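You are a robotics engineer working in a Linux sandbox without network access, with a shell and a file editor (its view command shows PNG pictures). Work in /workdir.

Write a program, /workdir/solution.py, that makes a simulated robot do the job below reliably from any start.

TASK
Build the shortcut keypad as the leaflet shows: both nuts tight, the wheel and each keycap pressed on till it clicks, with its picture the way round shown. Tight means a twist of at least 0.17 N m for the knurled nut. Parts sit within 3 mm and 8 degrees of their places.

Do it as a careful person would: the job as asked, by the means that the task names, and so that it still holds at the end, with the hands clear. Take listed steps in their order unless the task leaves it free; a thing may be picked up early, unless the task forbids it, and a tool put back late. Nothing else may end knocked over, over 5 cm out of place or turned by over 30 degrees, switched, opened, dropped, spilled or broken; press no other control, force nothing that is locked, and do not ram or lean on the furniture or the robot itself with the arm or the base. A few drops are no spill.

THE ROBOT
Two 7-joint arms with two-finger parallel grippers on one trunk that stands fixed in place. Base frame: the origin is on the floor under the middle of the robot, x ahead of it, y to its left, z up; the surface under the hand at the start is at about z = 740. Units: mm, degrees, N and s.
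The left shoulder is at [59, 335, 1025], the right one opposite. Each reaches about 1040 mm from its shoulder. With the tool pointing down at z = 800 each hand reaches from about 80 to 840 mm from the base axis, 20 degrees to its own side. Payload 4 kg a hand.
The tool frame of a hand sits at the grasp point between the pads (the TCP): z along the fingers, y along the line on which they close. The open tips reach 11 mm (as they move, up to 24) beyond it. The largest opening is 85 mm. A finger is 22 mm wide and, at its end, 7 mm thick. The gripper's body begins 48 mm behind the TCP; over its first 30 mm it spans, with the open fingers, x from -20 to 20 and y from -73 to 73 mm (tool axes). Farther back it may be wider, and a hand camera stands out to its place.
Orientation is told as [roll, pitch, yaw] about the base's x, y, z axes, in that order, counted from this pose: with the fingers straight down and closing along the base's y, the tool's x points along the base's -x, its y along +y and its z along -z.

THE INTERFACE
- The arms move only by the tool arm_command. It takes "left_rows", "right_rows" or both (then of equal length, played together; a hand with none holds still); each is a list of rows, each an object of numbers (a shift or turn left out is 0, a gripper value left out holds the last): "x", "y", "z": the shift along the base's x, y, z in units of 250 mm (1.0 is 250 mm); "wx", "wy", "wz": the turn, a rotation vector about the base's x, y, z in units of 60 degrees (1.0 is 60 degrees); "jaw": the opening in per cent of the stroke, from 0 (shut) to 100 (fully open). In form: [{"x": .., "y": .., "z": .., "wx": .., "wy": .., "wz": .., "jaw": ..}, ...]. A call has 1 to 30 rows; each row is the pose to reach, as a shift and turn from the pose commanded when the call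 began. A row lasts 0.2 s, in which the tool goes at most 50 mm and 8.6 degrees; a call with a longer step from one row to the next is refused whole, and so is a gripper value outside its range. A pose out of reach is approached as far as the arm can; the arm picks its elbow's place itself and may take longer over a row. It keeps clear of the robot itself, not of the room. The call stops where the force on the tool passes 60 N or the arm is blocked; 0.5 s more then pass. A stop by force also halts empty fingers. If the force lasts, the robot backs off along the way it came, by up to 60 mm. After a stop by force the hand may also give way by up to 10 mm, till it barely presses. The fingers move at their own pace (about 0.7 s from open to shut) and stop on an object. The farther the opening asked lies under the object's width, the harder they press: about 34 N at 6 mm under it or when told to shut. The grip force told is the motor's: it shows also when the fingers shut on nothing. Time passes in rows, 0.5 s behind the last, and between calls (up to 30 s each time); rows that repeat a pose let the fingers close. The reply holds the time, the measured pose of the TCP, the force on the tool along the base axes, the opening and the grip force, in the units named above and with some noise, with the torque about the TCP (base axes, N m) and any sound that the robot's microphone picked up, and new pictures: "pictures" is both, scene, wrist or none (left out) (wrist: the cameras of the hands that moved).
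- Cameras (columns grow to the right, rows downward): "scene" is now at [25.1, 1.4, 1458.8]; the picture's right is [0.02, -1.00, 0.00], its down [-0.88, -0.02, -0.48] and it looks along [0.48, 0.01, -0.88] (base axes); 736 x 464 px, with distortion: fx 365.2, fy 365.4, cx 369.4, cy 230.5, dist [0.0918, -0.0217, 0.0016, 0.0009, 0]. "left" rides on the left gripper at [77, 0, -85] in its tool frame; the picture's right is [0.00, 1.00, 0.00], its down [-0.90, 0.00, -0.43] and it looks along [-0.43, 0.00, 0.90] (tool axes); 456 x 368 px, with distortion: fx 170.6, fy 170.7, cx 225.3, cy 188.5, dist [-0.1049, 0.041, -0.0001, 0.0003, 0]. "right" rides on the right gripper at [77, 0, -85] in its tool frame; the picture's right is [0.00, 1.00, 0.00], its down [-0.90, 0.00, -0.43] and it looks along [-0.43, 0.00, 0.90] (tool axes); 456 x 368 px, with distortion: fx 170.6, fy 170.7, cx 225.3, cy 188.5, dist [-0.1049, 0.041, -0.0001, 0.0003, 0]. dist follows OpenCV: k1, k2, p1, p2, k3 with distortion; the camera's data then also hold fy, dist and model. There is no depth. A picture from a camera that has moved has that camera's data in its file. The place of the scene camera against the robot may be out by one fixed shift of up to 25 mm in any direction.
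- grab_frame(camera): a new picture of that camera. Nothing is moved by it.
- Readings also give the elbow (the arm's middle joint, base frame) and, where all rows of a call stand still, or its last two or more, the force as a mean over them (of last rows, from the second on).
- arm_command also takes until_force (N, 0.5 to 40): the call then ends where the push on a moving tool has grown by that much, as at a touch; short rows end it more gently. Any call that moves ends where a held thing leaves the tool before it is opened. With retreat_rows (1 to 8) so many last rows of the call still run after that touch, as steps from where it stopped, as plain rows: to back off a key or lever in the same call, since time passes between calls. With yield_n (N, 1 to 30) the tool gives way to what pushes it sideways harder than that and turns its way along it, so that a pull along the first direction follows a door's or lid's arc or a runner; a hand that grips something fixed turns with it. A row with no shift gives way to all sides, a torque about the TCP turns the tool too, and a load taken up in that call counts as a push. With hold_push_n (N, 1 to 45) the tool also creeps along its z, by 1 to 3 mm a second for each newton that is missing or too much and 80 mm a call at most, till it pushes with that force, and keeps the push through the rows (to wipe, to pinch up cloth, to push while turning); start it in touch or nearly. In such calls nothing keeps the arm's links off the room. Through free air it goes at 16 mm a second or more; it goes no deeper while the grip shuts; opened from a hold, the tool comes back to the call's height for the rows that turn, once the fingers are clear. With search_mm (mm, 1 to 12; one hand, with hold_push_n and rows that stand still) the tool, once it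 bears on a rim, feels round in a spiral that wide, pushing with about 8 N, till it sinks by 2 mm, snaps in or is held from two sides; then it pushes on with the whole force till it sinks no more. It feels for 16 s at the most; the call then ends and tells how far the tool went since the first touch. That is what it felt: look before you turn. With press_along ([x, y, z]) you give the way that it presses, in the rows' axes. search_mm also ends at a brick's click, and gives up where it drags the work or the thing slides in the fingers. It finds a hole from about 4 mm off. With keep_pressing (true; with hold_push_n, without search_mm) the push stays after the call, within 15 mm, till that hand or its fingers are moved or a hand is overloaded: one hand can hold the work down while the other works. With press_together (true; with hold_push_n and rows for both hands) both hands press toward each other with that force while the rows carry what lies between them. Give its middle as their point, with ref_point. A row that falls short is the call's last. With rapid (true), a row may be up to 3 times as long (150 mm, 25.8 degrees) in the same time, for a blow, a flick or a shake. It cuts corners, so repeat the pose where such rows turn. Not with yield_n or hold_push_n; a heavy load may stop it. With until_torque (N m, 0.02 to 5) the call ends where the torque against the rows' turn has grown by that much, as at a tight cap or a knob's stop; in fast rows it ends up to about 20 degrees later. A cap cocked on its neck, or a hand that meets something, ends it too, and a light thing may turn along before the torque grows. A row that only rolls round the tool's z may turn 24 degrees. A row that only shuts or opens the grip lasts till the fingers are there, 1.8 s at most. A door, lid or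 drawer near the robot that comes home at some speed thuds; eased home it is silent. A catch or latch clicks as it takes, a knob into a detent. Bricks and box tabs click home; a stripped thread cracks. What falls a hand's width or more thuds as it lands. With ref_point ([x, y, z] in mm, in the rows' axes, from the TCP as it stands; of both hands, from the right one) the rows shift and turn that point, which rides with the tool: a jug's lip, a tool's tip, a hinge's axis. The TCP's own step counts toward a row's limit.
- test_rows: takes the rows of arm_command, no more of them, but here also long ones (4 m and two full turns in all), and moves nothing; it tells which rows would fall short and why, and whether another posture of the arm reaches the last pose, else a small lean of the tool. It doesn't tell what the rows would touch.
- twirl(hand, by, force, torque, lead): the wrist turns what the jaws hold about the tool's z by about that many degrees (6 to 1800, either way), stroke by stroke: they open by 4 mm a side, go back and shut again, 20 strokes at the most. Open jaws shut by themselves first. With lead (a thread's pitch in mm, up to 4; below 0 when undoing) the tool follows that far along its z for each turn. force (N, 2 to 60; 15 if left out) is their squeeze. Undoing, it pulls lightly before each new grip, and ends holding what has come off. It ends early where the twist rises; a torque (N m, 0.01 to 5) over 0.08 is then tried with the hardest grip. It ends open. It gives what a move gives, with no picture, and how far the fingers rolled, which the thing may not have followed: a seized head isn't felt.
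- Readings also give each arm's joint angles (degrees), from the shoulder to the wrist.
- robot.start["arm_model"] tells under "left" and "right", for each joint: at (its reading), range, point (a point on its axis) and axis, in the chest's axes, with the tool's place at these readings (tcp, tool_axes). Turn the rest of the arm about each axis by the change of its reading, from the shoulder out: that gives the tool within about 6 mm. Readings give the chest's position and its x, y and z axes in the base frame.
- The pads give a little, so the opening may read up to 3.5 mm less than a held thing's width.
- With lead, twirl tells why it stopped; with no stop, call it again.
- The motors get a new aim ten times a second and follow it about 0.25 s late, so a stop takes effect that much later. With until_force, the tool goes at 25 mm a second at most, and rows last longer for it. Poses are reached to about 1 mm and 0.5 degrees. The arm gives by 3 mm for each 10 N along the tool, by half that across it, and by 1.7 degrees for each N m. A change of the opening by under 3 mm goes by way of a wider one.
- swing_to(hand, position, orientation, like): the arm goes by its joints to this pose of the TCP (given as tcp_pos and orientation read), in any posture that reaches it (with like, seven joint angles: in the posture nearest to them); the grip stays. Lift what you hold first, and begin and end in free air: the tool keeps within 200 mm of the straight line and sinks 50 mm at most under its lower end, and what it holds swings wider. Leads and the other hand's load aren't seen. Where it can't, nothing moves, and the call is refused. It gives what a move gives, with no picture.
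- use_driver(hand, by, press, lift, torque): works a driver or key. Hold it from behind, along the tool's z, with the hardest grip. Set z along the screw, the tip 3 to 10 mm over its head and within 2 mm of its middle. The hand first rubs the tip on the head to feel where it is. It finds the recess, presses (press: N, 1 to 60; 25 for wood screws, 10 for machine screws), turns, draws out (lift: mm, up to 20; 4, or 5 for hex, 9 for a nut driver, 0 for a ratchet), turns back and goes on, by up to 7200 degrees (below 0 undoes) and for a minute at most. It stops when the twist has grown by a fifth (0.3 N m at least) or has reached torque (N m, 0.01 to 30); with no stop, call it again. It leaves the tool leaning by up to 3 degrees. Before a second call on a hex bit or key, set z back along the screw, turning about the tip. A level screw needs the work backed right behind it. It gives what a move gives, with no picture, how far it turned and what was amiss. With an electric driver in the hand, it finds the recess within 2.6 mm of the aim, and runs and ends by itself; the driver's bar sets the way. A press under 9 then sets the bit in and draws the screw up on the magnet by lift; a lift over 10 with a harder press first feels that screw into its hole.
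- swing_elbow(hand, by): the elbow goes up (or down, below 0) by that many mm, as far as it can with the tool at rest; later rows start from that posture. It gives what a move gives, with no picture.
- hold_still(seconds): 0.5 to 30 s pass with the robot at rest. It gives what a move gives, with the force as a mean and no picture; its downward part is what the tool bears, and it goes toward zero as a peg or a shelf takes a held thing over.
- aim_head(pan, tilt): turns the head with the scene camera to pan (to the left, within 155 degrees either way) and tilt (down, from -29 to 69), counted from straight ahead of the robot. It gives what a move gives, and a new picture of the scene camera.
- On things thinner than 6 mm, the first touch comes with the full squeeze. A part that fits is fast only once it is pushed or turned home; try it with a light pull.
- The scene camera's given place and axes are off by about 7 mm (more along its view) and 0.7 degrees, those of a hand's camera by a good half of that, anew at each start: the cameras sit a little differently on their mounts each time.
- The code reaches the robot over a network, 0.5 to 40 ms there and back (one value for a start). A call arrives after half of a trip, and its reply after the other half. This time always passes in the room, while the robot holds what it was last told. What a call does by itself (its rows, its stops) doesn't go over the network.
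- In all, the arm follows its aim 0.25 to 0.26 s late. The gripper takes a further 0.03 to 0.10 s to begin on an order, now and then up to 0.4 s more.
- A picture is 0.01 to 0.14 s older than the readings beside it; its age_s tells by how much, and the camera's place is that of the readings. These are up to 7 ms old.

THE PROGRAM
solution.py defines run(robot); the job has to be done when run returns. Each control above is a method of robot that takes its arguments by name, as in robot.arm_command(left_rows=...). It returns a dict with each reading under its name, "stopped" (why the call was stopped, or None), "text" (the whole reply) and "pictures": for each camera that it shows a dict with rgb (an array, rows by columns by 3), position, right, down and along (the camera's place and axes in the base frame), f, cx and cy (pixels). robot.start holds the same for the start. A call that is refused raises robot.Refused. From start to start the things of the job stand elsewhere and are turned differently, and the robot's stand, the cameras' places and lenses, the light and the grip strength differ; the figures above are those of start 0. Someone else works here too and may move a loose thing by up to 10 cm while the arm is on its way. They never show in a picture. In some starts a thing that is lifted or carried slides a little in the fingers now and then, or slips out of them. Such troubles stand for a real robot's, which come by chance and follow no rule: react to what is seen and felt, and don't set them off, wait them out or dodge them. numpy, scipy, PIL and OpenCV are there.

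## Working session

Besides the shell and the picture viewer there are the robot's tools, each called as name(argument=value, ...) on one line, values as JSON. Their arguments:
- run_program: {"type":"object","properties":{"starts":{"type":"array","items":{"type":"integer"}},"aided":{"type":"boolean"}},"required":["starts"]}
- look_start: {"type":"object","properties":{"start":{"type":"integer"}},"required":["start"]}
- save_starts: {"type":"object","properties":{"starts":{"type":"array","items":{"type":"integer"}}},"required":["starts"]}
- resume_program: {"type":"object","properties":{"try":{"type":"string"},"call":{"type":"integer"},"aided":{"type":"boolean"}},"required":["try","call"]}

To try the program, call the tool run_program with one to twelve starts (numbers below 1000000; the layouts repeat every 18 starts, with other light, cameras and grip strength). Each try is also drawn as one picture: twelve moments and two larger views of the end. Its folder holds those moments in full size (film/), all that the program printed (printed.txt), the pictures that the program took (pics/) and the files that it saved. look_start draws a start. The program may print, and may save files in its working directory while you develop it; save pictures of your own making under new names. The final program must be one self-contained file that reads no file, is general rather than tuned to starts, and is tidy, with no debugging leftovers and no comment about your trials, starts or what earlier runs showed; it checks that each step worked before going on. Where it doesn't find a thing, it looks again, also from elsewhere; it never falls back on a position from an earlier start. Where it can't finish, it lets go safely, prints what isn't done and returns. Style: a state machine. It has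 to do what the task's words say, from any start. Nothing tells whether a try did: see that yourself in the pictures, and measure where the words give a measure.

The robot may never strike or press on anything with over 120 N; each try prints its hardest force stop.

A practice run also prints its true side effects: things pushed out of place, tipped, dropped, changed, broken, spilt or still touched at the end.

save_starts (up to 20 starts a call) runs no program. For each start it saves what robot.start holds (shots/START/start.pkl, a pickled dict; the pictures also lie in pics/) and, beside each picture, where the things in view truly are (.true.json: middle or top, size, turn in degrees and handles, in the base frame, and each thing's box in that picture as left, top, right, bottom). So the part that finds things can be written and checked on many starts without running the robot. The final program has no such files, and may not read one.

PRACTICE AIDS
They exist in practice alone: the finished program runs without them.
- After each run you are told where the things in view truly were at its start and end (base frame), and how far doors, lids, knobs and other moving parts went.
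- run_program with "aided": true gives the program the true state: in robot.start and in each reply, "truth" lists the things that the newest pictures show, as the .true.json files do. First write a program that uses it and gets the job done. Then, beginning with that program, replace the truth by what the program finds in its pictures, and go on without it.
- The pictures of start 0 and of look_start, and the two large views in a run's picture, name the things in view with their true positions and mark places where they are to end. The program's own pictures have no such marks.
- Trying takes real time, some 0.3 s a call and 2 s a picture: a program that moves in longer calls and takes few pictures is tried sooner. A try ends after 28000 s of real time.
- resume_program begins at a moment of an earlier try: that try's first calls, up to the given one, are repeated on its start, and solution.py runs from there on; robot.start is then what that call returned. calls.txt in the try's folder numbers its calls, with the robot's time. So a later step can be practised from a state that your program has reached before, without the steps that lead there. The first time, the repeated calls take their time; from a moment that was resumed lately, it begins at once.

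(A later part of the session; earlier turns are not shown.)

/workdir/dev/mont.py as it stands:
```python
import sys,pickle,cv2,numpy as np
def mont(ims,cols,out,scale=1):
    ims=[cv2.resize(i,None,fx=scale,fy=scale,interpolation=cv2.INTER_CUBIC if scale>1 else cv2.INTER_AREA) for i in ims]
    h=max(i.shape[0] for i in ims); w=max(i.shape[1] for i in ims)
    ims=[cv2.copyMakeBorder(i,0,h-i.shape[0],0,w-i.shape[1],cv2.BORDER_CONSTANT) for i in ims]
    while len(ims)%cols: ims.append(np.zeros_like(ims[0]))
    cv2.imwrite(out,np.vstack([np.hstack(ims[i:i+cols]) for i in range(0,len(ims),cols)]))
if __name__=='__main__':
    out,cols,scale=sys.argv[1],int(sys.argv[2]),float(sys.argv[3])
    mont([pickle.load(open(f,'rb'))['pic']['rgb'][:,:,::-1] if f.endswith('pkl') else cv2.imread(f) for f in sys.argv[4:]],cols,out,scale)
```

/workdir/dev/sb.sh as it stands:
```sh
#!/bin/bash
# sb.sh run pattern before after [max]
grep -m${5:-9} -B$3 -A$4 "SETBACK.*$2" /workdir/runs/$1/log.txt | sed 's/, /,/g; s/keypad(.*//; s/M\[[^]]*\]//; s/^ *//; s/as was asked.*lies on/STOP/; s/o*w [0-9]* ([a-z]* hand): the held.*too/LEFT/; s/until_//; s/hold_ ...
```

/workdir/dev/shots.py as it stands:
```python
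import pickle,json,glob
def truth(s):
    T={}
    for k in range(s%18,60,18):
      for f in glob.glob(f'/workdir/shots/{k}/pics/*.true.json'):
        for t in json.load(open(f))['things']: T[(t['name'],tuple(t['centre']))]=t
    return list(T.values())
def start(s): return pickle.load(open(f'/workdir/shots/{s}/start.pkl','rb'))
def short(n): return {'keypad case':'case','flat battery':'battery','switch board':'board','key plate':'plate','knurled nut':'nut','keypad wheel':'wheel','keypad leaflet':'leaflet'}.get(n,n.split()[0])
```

run_program(starts=[100,101,102,103,104,105,106,107,108,109,110,111])

```text
start 100: the program ran to its end; ended at 1064 s after 618 calls; force stops 0; side effects: none; picture: runs/038_start100/film.png
truly, at the start (base frame, mm): keypad case middle [467.0, 4.0, 761.0], turned -93.0 degrees; flat battery middle [350.0, 25.0, 746.0], turned -156.0 degrees; switch board middle [471.0, 241.0, 751.0], turned 91.0 degrees; key plate middle [596.0, 134.0, 744.0], turned 73.0 degrees; knurled nut middle [464.0, -154.0, 748.0], turned -160.0 degrees; knurled nut middle [585.0, -8.0, 748.0], turned 152.0 degrees; red keycap middle [547.0, -86.0, 746.0], turned 176.0 degrees; green keycap middle [435.0, -408.0, 746.0], turned -60.0 degrees; yellow keycap middle [536.0, -320.0, 746.0], turned -94.0 degrees; blue keycap middle [606.0, -325.0, 746.0], turned -42.0 degrees; white keycap middle [503.0, -232.0, 746.0], turned 52.0 degrees; black keycap middle [653.0, -58.0, 746.0], turned 26.0 degrees; orange keycap middle [354.0, -117.0, 746.0], turned 119.0 degrees; purple keycap middle [336.0, -38.0, 746.0], turned 179.0 degrees; keypad wheel middle [362.0, -157.0, 748.0], turned 87.0 degrees; pastels middle [548.0, -600.0, 750.0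], turned -84.0 degrees
truly, at the end (base frame, mm): keypad case middle [465.0, 7.0, 761.0], turned -94.0 degrees; switch board middle [465.0, 8.0, 770.0], turned 86.0 degrees; key plate middle [465.0, 8.0, 765.0], turned 86.0 degrees; knurled nut middle [471.0, 90.0, 777.0], turned 51.0 degrees; knurled nut middle [460.0, -75.0, 777.0], turned -171.0 degrees; red keycap middle [445.0, -41.0, 779.0], turned 86.0 degrees; green keycap middle [446.0, -18.0, 779.0], turned 86.0 degrees; yellow keycap middle [448.0, 5.0, 779.0], turned 86.0 degrees; blue keycap middle [450.0, 28.0, 779.0], turned 86.0 degrees; white keycap middle [479.0, -44.0, 779.0], turned 86.0 degrees; black keycap middle [480.0, -21.0, 779.0], turned 86.0 degrees; orange keycap middle [482.0, 2.0, 779.0], turned 86.0 degrees; purple keycap middle [484.0, 25.0, 779.0], turned 86.0 degrees; keypad wheel middle [469.0, 56.0, 779.0], turned 22.0 degrees; putty eraser middle [448.0, -610.0, 749.0], turned -98.0 degrees; lid middle [700.0, 570.0, 908.0], turned -95.0 degrees
the keypad is built

start 101: the program ran to its end; ended at 1123 s after 672 calls; force stops 0; side effects: none; picture: runs/038_start101/film.png
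truly, at the start (base frame, mm): keypad case middle [536.0, 66.0, 761.0], turned -109.0 degrees; flat battery middle [357.0, 246.0, 746.0], turned 28.0 degrees; switch board middle [514.0, 310.0, 751.0], turned -96.0 degrees; key plate middle [657.0, 293.0, 744.0], turned -90.0 degrees; knurled nut middle [672.0, 31.0, 748.0], turned -69.0 degrees; knurled nut middle [679.0, 102.0, 748.0], turned -22.0 degrees; red keycap middle [570.0, -171.0, 746.0], turned -114.0 degrees; green keycap middle [577.0, -242.0, 746.0], turned 123.0 degrees; yellow keycap middle [329.0, 154.0, 746.0], turned 16.0 degrees; blue keycap middle [637.0, 132.0, 746.0], turned -152.0 degrees; white keycap middle [420.0, 191.0, 746.0], turned 66.0 degrees; black keycap middle [710.0, -247.0, 746.0], turned -77.0 degrees; orange keycap middle [430.0, 83.0, 746.0], turned -41.0 degrees; purple keycap middle [617.0, -201.0, 746.0], turned 105.0 degrees; keypad wheel middle [418.0, -20.0, 748.0], turned -58.0 degrees; pastels middle [598.0, -500.0, 750.0], turned -84.0 degrees
truly, at the end (base frame, mm): keypad case middle [538.0, 67.0, 761.0], turned -110.0 degrees; switch board middle [538.0, 67.0, 770.0], turned -110.0 degrees; key plate middle [537.0, 67.0, 765.0], turned -110.0 degrees; knurled nut middle [509.0, -11.0, 777.0], turned -111.0 degrees; knurled nut middle [566.0, 145.0, 777.0], turned -33.0 degrees; red keycap middle [571.0, 108.0, 779.0], turned -110.0 degrees; green keycap middle [563.0, 86.0, 779.0], turned -110.0 degrees; yellow keycap middle [555.0, 65.0, 779.0], turned -111.0 degrees; blue keycap middle [547.0, 43.0, 779.0], turned -110.0 degrees; white keycap middle [539.0, 120.0, 779.0], turned -111.0 degrees; black keycap middle [531.0, 98.0, 779.0], turned -110.0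 degrees; orange keycap middle [523.0, 77.0, 779.0], turned -110.0 degrees; purple keycap middle [515.0, 55.0, 779.0], turned -111.0 degrees; keypad wheel middle [521.0, 21.0, 779.0], turned -138.0 degrees; putty eraser middle [498.0, -510.0, 749.0], turned -98.0 degrees; pastels middle [598.0, -500.0, 750.0], turned -84.0 degrees
setback: the plate does not go in
setback: the part slipped out of the fingers
the keypad is built

start 102: the program ran to its end; ended at 1039 s after 619 calls; force stops 0; side effects: none; picture: runs/038_start102/film.png
truly, at the start (base frame, mm): keypad case middle [344.0, 25.0, 761.0], turned -87.0 degrees; flat battery middle [354.0, 261.0, 746.0], turned 159.0 degrees; switch board middle [440.0, 150.0, 751.0], turned -93.0 degrees; key plate middle [585.0, 250.0, 744.0], turned -86.0 degrees; knurled nut middle [361.0, 180.0, 748.0], turned 168.0 degrees; knurled nut middle [447.0, -65.0, 748.0], turned 159.0 degrees; red keycap middle [583.0, -262.0, 746.0], turned 163.0 degrees; green keycap middle [518.0, -154.0, 746.0], turned 106.0 degrees; yellow keycap middle [594.0, -213.0, 746.0], turned 130.0 degrees; blue keycap middle [424.0, -190.0, 746.0], turned 135.0 degrees; white keycap middle [526.0, -75.0, 746.0], turned -57.0 degrees; black keycap middle [680.0, -266.0, 746.0], turned -161.0 degrees; orange keycap middle [549.0, -193.0, 746.0], turned 121.0 degrees; purple keycap middle [499.0, -19.0, 746.0], turned -123.0 degrees; keypad wheel middle [473.0, -388.0, 748.0], turned -19.0 degrees; keypad leaflet middle [803.0, 51.0, 873.0], turned -84.0 degrees
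truly, at the end (base frame, mm): keypad case middle [344.0, 25.0, 761.0], turned -86.0 degrees; switch board middle [344.0, 25.0, 770.0], turned -86.0 degrees; key plate middle [344.0, 25.0, 765.0], turned -86.0 degrees; knurled nut middle [339.0, 108.0, 777.0], turned 120.0 degrees; knurled nut middle [349.0, -58.0, 777.0], turned 92.0 degrees; red keycap middle [357.0, 76.0, 779.0], turned -87.0 degrees; green keycap middle [359.0, 53.0, 779.0], turned -87.0 degrees; yellow keycap middle [360.0, 30.0, 779.0], turned -87.0 degrees; blue keycap middle [362.0, 7.0, 779.0], turned -87.0 degrees; white keycap middle [323.0, 74.0, 779.0], turned -86.0 degrees; black keycap middle [325.0, 51.0, 779.0], turned -86.0 degrees; orange keycap middle [326.0, 28.0, 779.0], turned -86.0 degrees; purple keycap middle [328.0, 5.0, 779.0], turned -87.0 degrees; keypad wheel middle [347.0, -24.0, 779.0], turned -14.0 degrees; putty eraser middle [448.0, -610.0, 749.0], turned -98.0 degrees; lid middle [700.0, 570.0, 908.0], turned -95.0 degrees
the keypad is built

start 103: the program ran to its end; ended at 1121 s after 648 calls; force stops 0; side effects: none; picture: runs/038_start103/film.png
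truly, at the start (base frame, mm): keypad case middle [434.0, 40.0, 761.0], turned 109.0 degrees; flat battery middle [317.0, 64.0, 746.0], turned -68.0 degrees; switch board middle [415.0, 251.0, 751.0], turned 94.0 degrees; key plate middle [542.0, 281.0, 744.0], turned -96.0 degrees; knurled nut middle [605.0, 29.0, 748.0], turned 75.0 degrees; knurled nut middle [556.0, 61.0, 748.0], turned 118.0 degrees; red keycap middle [557.0, -30.0, 746.0], turned 162.0 degrees; green keycap middle [335.0, -139.0, 746.0], turned 77.0 degrees; yellow keycap middle [388.0, -230.0, 746.0], turned -23.0 degrees; blue keycap middle [608.0, -240.0, 746.0], turned -146.0 degrees; white keycap middle [437.0, -351.0, 746.0], turned -36.0 degrees; black keycap middle [403.0, -114.0, 746.0], turned 151.0 degrees; orange keycap middle [448.0, -259.0, 746.0], turned 156.0 degrees; purple keycap middle [280.0, -201.0, 746.0], turned 47.0 degrees; keypad wheel middle [652.0, -182.0, 748.0], turned 72.0 degrees; pastels middle [498.0, -550.0, 750.0], turned -84.0 degrees
truly, at the end (base frame, mm): keypad case middle [435.0, 38.0, 761.0], turned 108.0 degrees; switch board middle [435.0, 38.0, 770.0], turned 108.0 degrees; key plate middle [435.0, 38.0, 765.0], turned 108.0 degrees; knurled nut middle [409.0, 117.0, 777.0], turned 158.0 degrees; knurled nut middle [461.0, -41.0, 777.0], turned 176.0 degrees; red keycap middle [434.0, -14.0, 779.0], turned 108.0 degrees; green keycap middle [427.0, 7.0, 779.0], turned 108.0 degrees; yellow keycap middle [420.0, 29.0, 779.0], turned 108.0 degrees; blue keycap middle [413.0, 51.0, 779.0], turned 108.0 degrees; white keycap middle [467.0, -4.0, 779.0], turned 109.0 degrees; black keycap middle [459.0, 18.0, 779.0], turned 108.0 degrees;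 orange keycap middle [452.0, 40.0, 779.0], turned 108.0 degrees; purple keycap middle [445.0, 62.0, 779.0], turned 108.0 degrees; keypad wheel middle [419.0, 85.0, 779.0], turned -58.0 degrees; putty eraser middle [398.0, -560.0, 749.0], turned -98.0 degrees; pastels middle [498.0, -550.0, 750.0], turned -84.0 degrees
setback: the part slipped out of the fingers
setback: the part slipped out of the fingers
the keypad is built

start 104: the program ran to its end; ended at 1098 s after 644 calls; force stops 0; side effects: none; picture: runs/038_start104/film.png
truly, at the start (base frame, mm): keypad case middle [473.0, -37.0, 761.0], turned -18.0 degrees; flat battery middle [443.0, 165.0, 746.0], turned -127.0 degrees; switch board middle [368.0, 331.0, 751.0], turned 2.0 degrees; key plate middle [565.0, 243.0, 744.0], turned 82.0 degrees; knurled nut middle [650.0, 79.0, 748.0], turned 6.0 degrees; knurled nut middle [384.0, -152.0, 748.0], turned 111.0 degrees; red keycap middle [290.0, -78.0, 746.0], turned 14.0 degrees; green keycap middle [427.0, -210.0, 746.0], turned -47.0 degrees; yellow keycap middle [370.0, 82.0, 746.0], turned -69.0 degrees; blue keycap middle [492.0, 97.0, 746.0], turned 104.0 degrees; white keycap middle [449.0, -260.0, 746.0], turned -39.0 degrees; black keycap middle [570.0, -322.0, 746.0], turned -177.0 degrees; orange keycap middle [480.0, -131.0, 746.0], turned 29.0 degrees; purple keycap middle [592.0, 114.0, 746.0], turned 154.0 degrees; keypad wheel middle [543.0, -178.0, 748.0], turned -172.0 degrees; keypad leaflet middle [788.0, -60.0, 873.0], turned -88.0 degrees
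truly, at the end (base frame, mm): keypad case middle [477.0, -39.0, 761.0], turned -20.0 degrees; switch board middle [477.0, -38.0, 770.0], turned 160.0 degrees; key plate middle [477.0, -39.0, 765.0], turned 160.0 degrees; knurled nut middle [555.0, -67.0, 777.0], turned 143.0 degrees; knurled nut middle [399.0, -10.0, 777.0], turned 99.0 degrees; red keycap middle [518.0, -71.0, 779.0], turned 160.0 degrees; green keycap middle [497.0, -64.0, 779.0], turned 160.0 degrees; yellow keycap middle [475.0, -56.0, 779.0], turned 161.0 degrees; blue keycap middle [453.0, -48.0, 779.0], turned 161.0 degrees; white keycap middle [530.0, -39.0, 779.0], turned 160.0 degrees; black keycap middle [508.0, -32.0, 779.0], turned 160.0 degrees; orange keycap middle [487.0, -24.0, 779.0], turned 160.0 degrees; purple keycap middle [465.0, -16.0, 779.0], turned 160.0 degrees; keypad wheel middle [431.0, -22.0, 779.0], turned -130.0 degrees; putty eraser middle [448.0, -560.0, 749.0], turned -98.0 degrees; pastels middle [548.0, -550.0, 750.0], turned -84.0 degrees
the keypad is built

start 105: the program ran to its end; ended at 129 s after 61 calls; force stops 0; side effects: none; picture: runs/038_start105/film.png
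truly, at the start (base frame, mm): keypad case middle [431.0, -19.0, 761.0], turned -90.0 degrees; flat battery middle [331.0, 304.0, 746.0], turned 70.0 degrees; switch board middle [456.0, 205.0, 751.0], turned -85.0 degrees; key plate middle [550.0, 73.0, 744.0], turned 91.0 degrees; knurled nut middle [283.0, -53.0, 748.0], turned -176.0 degrees; knurled nut middle [349.0, -123.0, 748.0], turned 61.0 degrees; red keycap middle [428.0, -238.0, 746.0], turned 78.0 degrees; green keycap middle [392.0, -163.0, 746.0], turned 79.0 degrees; yellow keycap middle [370.0, 44.0, 746.0], turned 53.0 degrees; blue keycap middle [397.0, -290.0, 746.0], turned -92.0 degrees; white keycap middle [562.0, -290.0, 746.0], turned 47.0 degrees; black keycap middle [514.0, -119.0, 746.0], turned 169.0 degrees; orange keycap middle [457.0, -176.0, 746.0], turned 12.0 degrees; purple keycap middle [308.0, 5.0, 746.0], turned 106.0 degrees; keypad wheel middle [350.0, -10.0, 748.0], turned -76.0 degrees; keypad leaflet middle [724.0, -94.0, 873.0], turned -98.0 degrees
truly, at the end (base frame, mm): keypad case middle [431.0, -19.0, 761.0], turned -90.0 degrees; flat battery middle [235.0, 316.0, 746.0], turned 67.0 degrees; switch board middle [456.0, 205.0, 751.0], turned -85.0 degrees; key plate middle [550.0, 73.0, 744.0], turned 91.0 degrees; knurled nut middle [283.0, -53.0, 748.0], turned -176.0 degrees; knurled nut middle [349.0, -123.0, 748.0], turned 61.0 degrees; red keycap middle [428.0, -238.0, 746.0], turned 78.0 degrees; green keycap middle [392.0, -163.0, 746.0], turned 79.0 degrees; yellow keycap middle [370.0, 44.0, 746.0], turned 53.0 degrees; blue keycap middle [397.0, -290.0, 746.0], turned -92.0 degrees; white keycap middle [562.0, -290.0, 746.0], turned 47.0 degrees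; black keycap middle [514.0, -119.0, 746.0], turned 169.0 degrees; orange keycap middle [457.0, -176.0, 746.0], turned 12.0 degrees; purple keycap middle [308.0, 5.0, 746.0], turned 106.0 degrees; keypad wheel middle [350.0, -10.0, 748.0], turned -76.0 degrees; lid middle [650.0, 570.0, 908.0], turned -95.0 degrees
setback: the fingers did not close on the battery
setback: the battery is out of reach
setback: the battery is out of reach
setback: the battery is out of reach
setback: the battery is out of reach
setback: the battery is out of reach
setback: the battery is out of reach
setback: the battery is out of reach
setback: the battery is out of reach
setback: the battery is out of reach
setback: the battery is out of reach
setback: the battery is out of reach
setback: the battery is out of reach
setback: the battery is out of reach
setback: the battery is out of reach
setback: the battery is out of reach
setback: the battery is out of reach
not done: battery, board, plate, nut, nut, red keycap, green keycap, white keycap, black keycap, yellow keycap, orange keycap, blue keycap, purple keycap, wheel

start 106: the program ran to its end; ended at 1026 s after 616 calls; force stops 0; side effects: none; picture: runs/038_start106/film.png
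truly, at the start (base frame, mm): keypad case middle [446.0, 49.0, 761.0], turned -91.0 degrees; flat battery middle [364.0, -10.0, 746.0], turned 52.0 degrees; switch board middle [396.0, 277.0, 751.0], turned -112.0 degrees; key plate middle [567.0, 323.0, 744.0], turned -75.0 degrees; knurled nut middle [262.0, 153.0, 748.0], turned -132.0 degrees; knurled nut middle [255.0, 207.0, 748.0], turned -27.0 degrees; red keycap middle [348.0, -98.0, 746.0], turned -47.0 degrees; green keycap middle [395.0, -78.0, 746.0], turned -176.0 degrees; yellow keycap middle [422.0, -277.0, 746.0], turned -8.0 degrees; blue keycap middle [327.0, -236.0, 746.0], turned -2.0 degrees; white keycap middle [321.0, 55.0, 746.0], turned 26.0 degrees; black keycap middle [509.0, 33.0, 746.0], turned 14.0 degrees; orange keycap middle [560.0, -137.0, 746.0], turned 87.0 degrees; purple keycap middle [271.0, 49.0, 746.0], turned -135.0 degrees; keypad wheel middle [509.0, -152.0, 748.0], turned 164.0 degrees; keypad leaflet middle [742.0, 113.0, 873.0], turned -90.0 degrees
truly, at the end (base frame, mm): keypad case middle [444.0, 49.0, 761.0], turned -91.0 degrees; switch board middle [444.0, 48.0, 770.0], turned -91.0 degrees; key plate middle [443.0, 48.0, 765.0], turned -91.0 degrees; knurled nut middle [446.0, 132.0, 777.0], turned -179.0 degrees; knurled nut middle [442.0, -34.0, 777.0], turned -141.0 degrees; red keycap middle [462.0, 98.0, 779.0], turned -91.0 degrees; green keycap middle [461.0, 75.0, 779.0], turned -92.0 degrees; yellow keycap middle [461.0, 52.0, 779.0], turned -91.0 degrees; blue keycap middle [460.0, 29.0, 779.0], turned -91.0 degrees; white keycap middle [428.0, 99.0, 779.0], turned -91.0 degrees; black keycap middle [427.0, 76.0, 779.0], turned -91.0 degrees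; orange keycap middle [427.0, 53.0, 779.0], turned -91.0 degrees; purple keycap middle [426.0, 30.0, 779.0], turned -91.0 degrees; keypad wheel middle [443.0, -1.0, 779.0], turned 133.0 degrees; putty eraser middle [398.0, -510.0, 749.0], turned -98.0 degrees; pastels middle [498.0, -500.0, 750.0], turned -84.0 degrees
the keypad is built

start 107: the program ran to its end; ended at 1218 s after 706 calls; force stops 0; side effects: none; picture: runs/038_start107/film.png
truly, at the start (base frame, mm): keypad case middle [490.0, -118.0, 761.0], turned -4.0 degrees; flat battery middle [437.0, 103.0, 746.0], turned 38.0 degrees; switch board middle [467.0, 261.0, 751.0], turned -75.0 degrees; key plate middle [657.0, 281.0, 744.0], turned -74.0 degrees; knurled nut middle [377.0, 192.0, 748.0], turned 150.0 degrees; knurled nut middle [652.0, 126.0, 748.0], turned 27.0 degrees; red keycap middle [574.0, -304.0, 746.0], turned -163.0 degrees; green keycap middle [417.0, -190.0, 746.0], turned -176.0 degrees; yellow keycap middle [526.0, 60.0, 746.0], turned 122.0 degrees; blue keycap middle [558.0, -198.0, 746.0], turned 53.0 degrees; white keycap middle [682.0, -275.0, 746.0], turned 35.0 degrees; black keycap middle [707.0, -63.0, 746.0], turned -135.0 degrees; orange keycap middle [480.0, -227.0, 746.0], turned -75.0 degrees; purple keycap middle [421.0, -298.0, 746.0], turned 166.0 degrees; keypad wheel middle [579.0, 86.0, 748.0], turned -29.0 degrees; putty eraser middle [498.0, -560.0, 749.0], turned -98.0 degrees
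truly, at the end (base frame, mm): keypad case middle [491.0, -118.0, 761.0], turned -5.0 degrees; switch board middle [490.0, -118.0, 770.0], turned 175.0 degrees; key plate middle [490.0, -117.0, 765.0], turned 175.0 degrees; knurled nut middle [573.0, -125.0, 777.0], turned -40.0 degrees; knurled nut middle [408.0, -111.0, 777.0], turned -151.0 degrees; red keycap middle [539.0, -139.0, 779.0], turned 174.0 degrees; green keycap middle [516.0, -137.0, 779.0], turned 174.0 degrees; yellow keycap middle [493.0, -135.0, 779.0], turned 175.0 degrees; blue keycap middle [470.0, -133.0, 779.0], turned 175.0 degrees; white keycap middle [542.0, -105.0, 779.0], turned 175.0 degrees; black keycap middle [519.0, -103.0, 779.0], turned 175.0 degrees; orange keycap middle [496.0, -101.0, 779.0], turned 175.0 degrees; purple keycap middle [473.0, -99.0, 779.0], turned 175.0 degrees; keypad wheel middle [441.0, -113.0, 779.0], turned 115.0 degrees; putty eraser middle [498.0, -560.0, 749.0], turned -98.0 degrees; pastels middle [598.0, -550.0, 750.0], turned -84.0 degrees
setback: the part slipped out of the fingers
setback: the part slipped out of the fingers
setback: the part slipped out of the fingers
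the keypad is built

start 108: the program ran to its end; ended at 1068 s after 612 calls; force stops 0; side effects: none; picture: runs/038_start108/film.png
truly, at the start (base frame, mm): keypad case middle [500.0, -83.0, 761.0], turned -4.0 degrees; flat battery middle [496.0, 166.0, 746.0], turned 110.0 degrees; switch board middle [566.0, 137.0, 751.0], turned -89.0 degrees; key plate middle [669.0, 203.0, 744.0], turned 92.0 degrees; knurled nut middle [474.0, 60.0, 748.0], turned -157.0 degrees; knurled nut middle [508.0, -169.0, 748.0], turned -50.0 degrees; red keycap middle [606.0, -236.0, 746.0], turned 51.0 degrees; green keycap middle [359.0, -98.0, 746.0], turned -152.0 degrees; yellow keycap middle [351.0, -209.0, 746.0], turned -79.0 degrees; blue keycap middle [651.0, 5.0, 746.0], turned -149.0 degrees; white keycap middle [423.0, 63.0, 746.0], turned 81.0 degrees; black keycap middle [543.0, -9.0, 746.0], turned -55.0 degrees; orange keycap middle [432.0, -239.0, 746.0], turned 169.0 degrees; purple keycap middle [396.0, -298.0, 746.0], turned -163.0 degrees; keypad wheel middle [369.0, 81.0, 748.0], turned 106.0 degrees
truly, at the end (base frame, mm): keypad case middle [500.0, -84.0, 761.0], turned -4.0 degrees; switch board middle [500.0, -85.0, 770.0], turned 177.0 degrees; key plate middle [500.0, -85.0, 765.0], turned 177.0 degrees; knurled nut middle [583.0, -90.0, 777.0], turned -31.0 degrees; knurled nut middle [417.0, -79.0, 777.0], turned -166.0 degrees; red keycap middle [548.0, -105.0, 779.0], turned 177.0 degrees; green keycap middle [526.0, -103.0, 779.0], turned 176.0 degrees; yellow keycap middle [503.0, -102.0, 779.0], turned 177.0 degrees; blue keycap middle [480.0, -101.0, 779.0], turned 176.0 degrees; white keycap middle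 [551.0, -71.0, 779.0], turned 176.0 degrees; black keycap middle [528.0, -69.0, 779.0], turned 176.0 degrees; orange keycap middle [505.0, -68.0, 779.0], turned 177.0 degrees; purple keycap middle [482.0, -67.0, 779.0], turned 176.0 degrees; keypad wheel middle [451.0, -82.0, 779.0], turned -108.0 degrees; putty eraser middle [498.0, -610.0, 749.0], turned -98.0 degrees; pastels middle [598.0, -600.0, 750.0], turned -84.0 degrees
the keypad is built

start 109: the program ran to its end; ended at 1062 s after 617 calls; force stops 0; side effects: none; picture: runs/038_start109/film.png
truly, at the start (base frame, mm): keypad case middle [455.0, 17.0, 761.0], turned -170.0 degrees; flat battery middle [323.0, 148.0, 746.0], turned 70.0 degrees; switch board middle [394.0, 295.0, 751.0], turned 12.0 degrees; key plate middle [591.0, 214.0, 744.0], turned -98.0 degrees; knurled nut middle [320.0, -156.0, 748.0], turned -18.0 degrees; knurled nut middle [394.0, 171.0, 748.0], turned -19.0 degrees; red keycap middle [442.0, -95.0, 746.0], turned -136.0 degrees; green keycap middle [407.0, -311.0, 746.0], turned 44.0 degrees; yellow keycap middle [479.0, -152.0, 746.0], turned 127.0 degrees; blue keycap middle [438.0, -165.0, 746.0], turned 36.0 degrees; white keycap middle [360.0, -457.0, 746.0], turned -173.0 degrees; black keycap middle [631.0, -425.0, 746.0], turned -111.0 degrees; orange keycap middle [526.0, -128.0, 746.0], turned 45.0 degrees; purple keycap middle [649.0, -129.0, 746.0], turned 51.0 degrees; keypad wheel middle [630.0, -86.0, 748.0], turned 103.0 degrees; keypad leaflet middle [786.0, 86.0, 873.0], turned -93.0 degrees
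truly, at the end (base frame, mm): keypad case middle [456.0, 17.0, 761.0], turned -170.0 degrees; switch board middle [456.0, 17.0, 770.0], turned 10.0 degrees; key plate middle [457.0, 17.0, 765.0], turned 10.0 degrees; knurled nut middle [538.0, 32.0, 777.0], turned 2.0 degrees; knurled nut middle [375.0, 2.0, 777.0], turned -59.0 degrees; red keycap middle [404.0, 25.0, 779.0], turned 10.0 degrees; green keycap middle [427.0, 29.0, 779.0], turned 10.0 degrees; yellow keycap middle [449.0, 33.0, 779.0], turned 10.0 degrees; blue keycap middle [472.0, 37.0, 779.0], turned 10.0 degrees; white keycap middle [410.0, -9.0, 779.0], turned 10.0 degrees; black keycap middle [433.0, -5.0, 779.0], turned 10.0 degrees; orange keycap middle [455.0, -1.0, 779.0], turned 10.0 degrees; purple keycap middle [478.0, 3.0, 779.0], turned 10.0 degrees; keypad wheel middle [504.0, 25.0, 779.0], turned 113.0 degrees; putty eraser middle [448.0, -610.0, 749.0], turned -98.0 degrees; lid middle [700.0, 570.0, 908.0], turned -95.0 degrees
the keypad is built

start 110: the program ran to its end; ended at 1096 s after 644 calls; force stops 0; side effects: none; picture: runs/038_start110/film.png
truly, at the start (base frame, mm): keypad case middle [448.0, 80.0, 761.0], turned -90.0 degrees; flat battery middle [286.0, 194.0, 746.0], turned 107.0 degrees; switch board middle [371.0, 340.0, 751.0], turned -90.0 degrees; key plate middle [538.0, 294.0, 744.0], turned -88.0 degrees; knurled nut middle [354.0, 3.0, 748.0], turned -178.0 degrees; knurled nut middle [531.0, 24.0, 748.0], turned -143.0 degrees; red keycap middle [588.0, -76.0, 746.0], turned 123.0 degrees; green keycap middle [394.0, -54.0, 746.0], turned 5.0 degrees; yellow keycap middle [541.0, -97.0, 746.0], turned -156.0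 degrees; blue keycap middle [323.0, -210.0, 746.0], turned -162.0 degrees; white keycap middle [429.0, -113.0, 746.0], turned 143.0 degrees; black keycap middle [345.0, -82.0, 746.0], turned -56.0 degrees; orange keycap middle [355.0, -254.0, 746.0], turned -130.0 degrees; purple keycap middle [575.0, 17.0, 746.0], turned 51.0 degrees; keypad wheel middle [433.0, -53.0, 748.0], turned -177.0 degrees; keypad leaflet middle [717.0, 126.0, 873.0], turned -89.0 degrees
truly, at the end (base frame, mm): keypad case middle [448.0, 79.0, 761.0], turned -90.0 degrees; switch board middle [448.0, 79.0, 770.0], turned -90.0 degrees; key plate middle [448.0, 79.0, 765.0], turned -90.0 degrees; knurled nut middle [448.0, 162.0, 777.0], turned 133.0 degrees; knurled nut middle [447.0, -4.0, 777.0], turned 168.0 degrees; red keycap middle [465.0, 129.0, 779.0], turned -90.0 degrees; green keycap middle [465.0, 106.0, 779.0], turned -90.0 degrees; yellow keycap middle [465.0, 83.0, 779.0], turned -90.0 degrees; blue keycap middle [465.0, 60.0, 779.0], turned -91.0 degrees; white keycap middle [431.0, 129.0, 779.0], turned -90.0 degrees; black keycap middle [431.0, 106.0, 779.0], turned -90.0 degrees; orange keycap middle [431.0, 83.0, 779.0], turned -90.0 degrees; purple keycap middle [431.0, 60.0, 779.0], turned -90.0 degrees; keypad wheel middle [448.0, 30.0, 779.0], turned -176.0 degrees; putty eraser middle [398.0, -510.0, 749.0], turned -98.0 degrees; pastels middle [498.0, -500.0, 750.0], turned -84.0 degrees
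setback: the fingers did not close on the white keycap
the keypad is built

start 111: the program ran to its end; ended at 1164 s after 671 calls; force stops 0; side effects: none; picture: runs/038_start111/film.png
truly, at the start (base frame, mm): keypad case middle [265.0, -28.0, 761.0], turned 96.0 degrees; flat battery middle [436.0, 108.0, 746.0], turned -67.0 degrees; switch board middle [355.0, 277.0, 751.0], turned 137.0 degrees; key plate middle [556.0, 277.0, 744.0], turned -84.0 degrees; knurled nut middle [494.0, 132.0, 748.0], turned 60.0 degrees; knurled nut middle [443.0, -57.0, 748.0], turned 17.0 degrees; red keycap middle [353.0, -17.0, 746.0], turned -15.0 degrees; green keycap middle [278.0, -254.0, 746.0], turned -172.0 degrees; yellow keycap middle [362.0, -156.0, 746.0], turned -75.0 degrees; blue keycap middle [398.0, 12.0, 746.0], turned -127.0 degrees; white keycap middle [544.0, -93.0, 746.0], turned -91.0 degrees; black keycap middle [414.0, -305.0, 746.0], turned -24.0 degrees; orange keycap middle [485.0, -97.0, 746.0], turned -119.0 degrees; purple keycap middle [577.0, 91.0, 746.0], turned 63.0 degrees; keypad wheel middle [507.0, -34.0, 748.0], turned -13.0 degrees; keypad leaflet middle [749.0, 3.0, 873.0], turned -81.0 degrees
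truly, at the end (base frame, mm): keypad case middle [263.0, -32.0, 761.0], turned 96.0 degrees; switch board middle [262.0, -33.0, 770.0], turned 96.0 degrees; key plate middle [262.0, -33.0, 765.0], turned 96.0 degrees; knurled nut middle [255.0, 51.0, 777.0], turned 101.0 degrees; knurled nut middle [271.0, -115.0, 777.0], turned 62.0 degrees; red keycap middle [250.0, -84.0, 779.0], turned 96.0 degrees; green keycap middle [248.0, -61.0, 779.0], turned 96.0 degrees; yellow keycap middle [246.0, -38.0, 779.0], turned 96.0 degrees; blue keycap middle [243.0, -15.0, 779.0], turned 95.0 degrees; white keycap middle [284.0, -81.0, 779.0], turned 95.0 degrees; black keycap middle [282.0, -58.0, 779.0], turned 96.0 degrees; orange keycap middle [279.0, -35.0, 779.0], turned 95.0 degrees; purple keycap middle [277.0, -12.0, 779.0], turned 96.0 degrees; keypad wheel middle [257.0, 16.0, 779.0], turned -68.0 degrees; putty eraser middle [398.0, -560.0, 749.0], turned -98.0 degrees; pastels middle [498.0, -550.0, 750.0], turned -84.0 degrees
setback: the left hand fell short of its goal
the keypad is built
```

```bash
cd /workdir/dev; ./sb.sh 038_start111 short 8 6; echo; ./sb.sh 038_start101 "go in" 30 3; cat data.py; cat tlay.py
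```

```text
SURVEY done=4 #239 t435 nut right turn=30 partNone 
SURVEY done=4 #240 t437 nut right turn=30 partNone 
CHOOSE done=4 #240 t437 nut right turn=30 partNone 
#241 t442 r n10 jaw=70 -> 572.4 -121.6 95.0 y-40.2 w70.4 F[1.0,0.6,0.4] 
#242 t443 r n1 -> 572.4 -120.8 93.7 y-40.1 w69.8 F[0.3,-0.5,-0.2] 
SEARCH done=4 #243 t443 nut right turn=30 partNone 
#244 t446 r n10 -> 400.8 -420.3 276.2 y-80.1 w69.8 F[-1.4,0.3,-0.5] 
#245 t451 l n16 jaw=70 -> 727.8 362.0 279.4 y120.5 w70.3 F[0.1,0.2,0.9] 
SETBACK the left hand fell short of its goal
SEARCH done=4 #245 t451 nut left turn=30 partNone 
#246 t451 l n1 -> 727.9 361.9 279.5 y120.5 w70.3 F[0.2,-0.7,-0.1] 
RECOVER done=4 #246 t451 nut left turn=30 partNone 
#247 t456 l n10 -> 403.8 419.1 279.8 y80.3 w70.3 F[0.0,-1.2,-0.4] 
SURVEY done=4 #248 t457 nut left turn=30 partNone 
CHOOSE done=4 #248 t457 nut left turn=30 partNone 

#84 t129 l n1 jaw=0 -> 656.9 293.8 20.5 y90.6 w58.0 F[0.6,-0.2,-0.6] 
GRASP done=2 #84 t129 plate left turn=180 part(656.6 293.7 0.0 y-89.6) 
#85 t130 l n4 -> 657.2 293.1 49.4 y90.6 w58.0 F[0.2,-0.4,-0.5] 
#86 t133 l n11 -> 626.0 80.9 48.1 y70.2 w58.0 F[-0.3,0.5,-0.8] 
#87 t134 l n1 -> 626.4 81.8 73.5 y70.3 w58.0 F[-0.2,1.3,-1.4] 
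#88 t134 l n1 -> 626.4 81.8 73.6 y70.3 w58.0 F[0.3,-0.1,-1.7] 
#90 t137 l n2 -> 609.3 39.5 72.7 y70.6 w58.0 F[-0.1,0.4,-0.9] 
CARRY done=2 #90 t137 plate left turn=180 part(656.6 293.7 0.0 y-89.6) 
#91 t139 l n4 -> 535.1 66.6 72.4 y70.6 w58.0 F[-0.2,0.1,-1.4] 
#92 t139 l n1 force=3 -> 535.6 66.5 68.1 y70.1 w58.0 F[0.2,-0.4,-0.5] 
#93 t141 l n9 force=2 -> 536.8 66.3 66.0 y70.2 w58.0 F[0.0,-0.1,-0.1] STOP 
#94 t148 l n30 hp=1.5 -> 536.5 65.6 49.9 y70.4 w58.0 F[-0.3,0.4,-0.5] 
INSERT done=2 #94 t148 plate left turn=180 part(656.6 293.7 0.0 y-89.6) 
#95 t149 l n4 force=3 -> 536.9 65.7 45.6 y70.3 w58.0 F[0.5,0.0,-0.3] STOP 
#96 t156 l n30 hp=4 -> 536.8 66.0 45.6 y70.3 w58.0 F[-0.9,0.5,3.0] 
LAY_DOWN done=2 #96 t156 plate left turn=180 part(656.6 293.7 0.0 y-89.6) 
RETRY done=2 #96 t156 plate left turn=180 part(656.6 293.7 0.0 y-89.6) 
#97 t157 l n4 -> 536.6 65.7 73.0 y70.4 w58.0 F[-0.1,-0.2,-0.5] 
#98 t158 l n5 -> 478.1 135.6 48.3 y70.5 w58.0 F[0.4,-0.4,-0.7] 
#99 t160 l n2 -> 477.2 134.3 74.0 y70.5 w58.0 F[-0.9,0.4,-1.0] 
#100 t160 l n1 -> 477.2 134.2 74.0 y70.5 w58.0 F[0.5,0.6,-0.8] 
#102 t162 l n2 -> 460.0 90.6 74.5 y70.6 w58.0 F[-0.4,-0.8,-1.1] 
CARRY done=2 #102 t162 plate left turn=180 part(656.6 293.7 0.0 y-89.6) 
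#103 t163 l n4 -> 536.0 65.2 72.0 y70.6 w58.0 F[-0.9,-0.6,-0.8] 
#104 t164 l n1 force=3 -> 536.1 65.4 68.6 y70.1 w58.0 F[-0.5,1.2,-0.9] 
#105 t166 l n9 force=2 -> 537.1 66.9 60.0 y70.1 w58.0 F[-0.9,-0.6,-0.3] 
INSERT done=2 #105 t166 plate left turn=180 part(656.6 293.7 0.0 y-89.6) 
#106 t168 l n7 force=3 -> 536.1 66.1 45.7 y70.1 w58.0 F[0.4,-0.8,0.9] STOP 
#107 t175 l n30 hp=4 -> 536.0 66.5 45.7 y70.3 w58.0 F[0.4,0.3,3.3] 
LAY_DOWN done=2 #107 t175 plate left turn=180 part(656.6 293.7 0.0 y-89.6) 
SETBACK the plate does not go in
RETRY done=2 #107 t175 plate left turn=180 part(656.6 293.7 0.0 y-89.6) 
#108 t175 l n1 -> 536.0 66.5 45.7 y70.3 w58.0 F[0.0,0.3,2.8] 
#109 t177 l n4 -> 536.6 65.9 74.1 y70.3 w58.0 F[0.3,0.4,-0.3] 
import sys,glob,pickle,warnings
sys.path.insert(0,'/workdir/dev')
from mont import mont
exec(''.join(open(f).read() for f in sorted(glob.glob('/workdir/dev/'+__import__('os').environ.get('SRC','src')+'/*.py'))))
np.set_printoptions(precision=2,suppress=True,linewidth=200)
from shots import short
def things(tr): return [(short(t['name']),frame(*t['centre'][:2],t['foot_top_z'][0]-740,t['yaw'])) for t in tr]
def camera_told(pic):
    u,_,v=np.linalg.svd(np.c_[pic['right'],pic['down'],pic['along']]); m=frame(*(np.array(pic['position'])-[0,0,740])); m[:3,:3]=u@v; return m
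def loadv(f,mount=None):
    q=pickle.load(open(f,'rb'))
    if 'pose' in q:
        v=View(q['pic'],q['pose']@(q.get('mount',MOUNT) if mount is None else mount[q['side']]),[(q['pose'],hand_blocks(q['opening']))])
    else: v=View(q['pic'],camera_told(q['pic']))
    v.q=q; v.things=things(q.get('truth') or []); v.f=f
    return v
def nearest(v,k):
    c=[p for n,p in v.things if n==k]
    return min(c,key=lambda p:apart(p,v.q['pose']@frame(-30))) if c else None
def bgr(a): return np.ascontiguousarray(a.clip(0,255).astype(np.uint8)[:,:,::-1])
def up(a): return a[::-1,::-1]
RUNS=sorted(glob.glob('/workdir/runs/01[12]_start*'),key=lambda s:int(s.split('start')[1]))
KINDS={k.name.split()[0]:k for k in [CASE,BATTERY,BOARD,PLATE,NUT,WHEEL]+CAPS}
def draw(v,kind,pose,sc=3,pad=14):
    im=cv2.resize(bgr(v.rgb),None,fx=sc,fy=sc,interpolation=cv2.INTER_CUBIC)
    P=Edges(v,kind,pose,1.5).points if kind.rims else box_rim(0,0,15,15,12.6)[:,:3]
    uv=v.pixels(moved(pose,P))
    for p in uv: cv2.circle(im,tuple(int(round(a)) for a in (p+.5)*sc-.5),1,(0,0,255),-1)
    lo=np.maximum((uv.min(0)-pad)*sc,0).astype(int); hi=((uv.max(0)+pad)*sc).astype(int)
    return im[lo[1]:hi[1],lo[0]:hi[0]]
from data import *
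from shots import truth,start
ims=[]
def px(p): return (int((520-p[1])*.45),int((860-p[0])*.45))
for s in range(18):
    im=np.full((320,500,3),255,np.uint8)
    for sg in (1,-1): cv2.circle(im,px((59,335*sg)),int(712*.45),(200,200,200),1)
    for t in truth(s):
        n=short(t['name']); P=frame(*t['centre'][:2],0,t['yaw']); l,w=t['size'][:2]
        c=moved(P,[[l/2,w/2,0],[-l/2,w/2,0],[-l/2,-w/2,0],[l/2,-w/2,0]])
        col=dict(case=(255,0,0),board=(0,150,0),plate=(90,90,90),leaflet=(0,0,255),nut=(200,0,200)).get(n,(0,0,0))
        cv2.polylines(im,[np.array([px(p) for p in c])],True,col,1)
        if n in [k.name.split()[0] for k in CAPS]:
            c=moved(P,[[0,22,0],[0,-22,0]]); cv2.line(im,px(c[0]),px(c[1]),(0,140,255),1)
    cv2.putText(im,str(s),(5,20),0,.6,(0,0,0),1); cv2.rectangle(im,(0,0),(499,319),(0,0,0),1)
    ims.append(im)
ims+= [ims[0]*0+255]*2
cv2.imwrite('/workdir/tmp/lay.png',np.vstack([np.hstack(ims[i:i+4]) for i in range(0,20,4)]))
```

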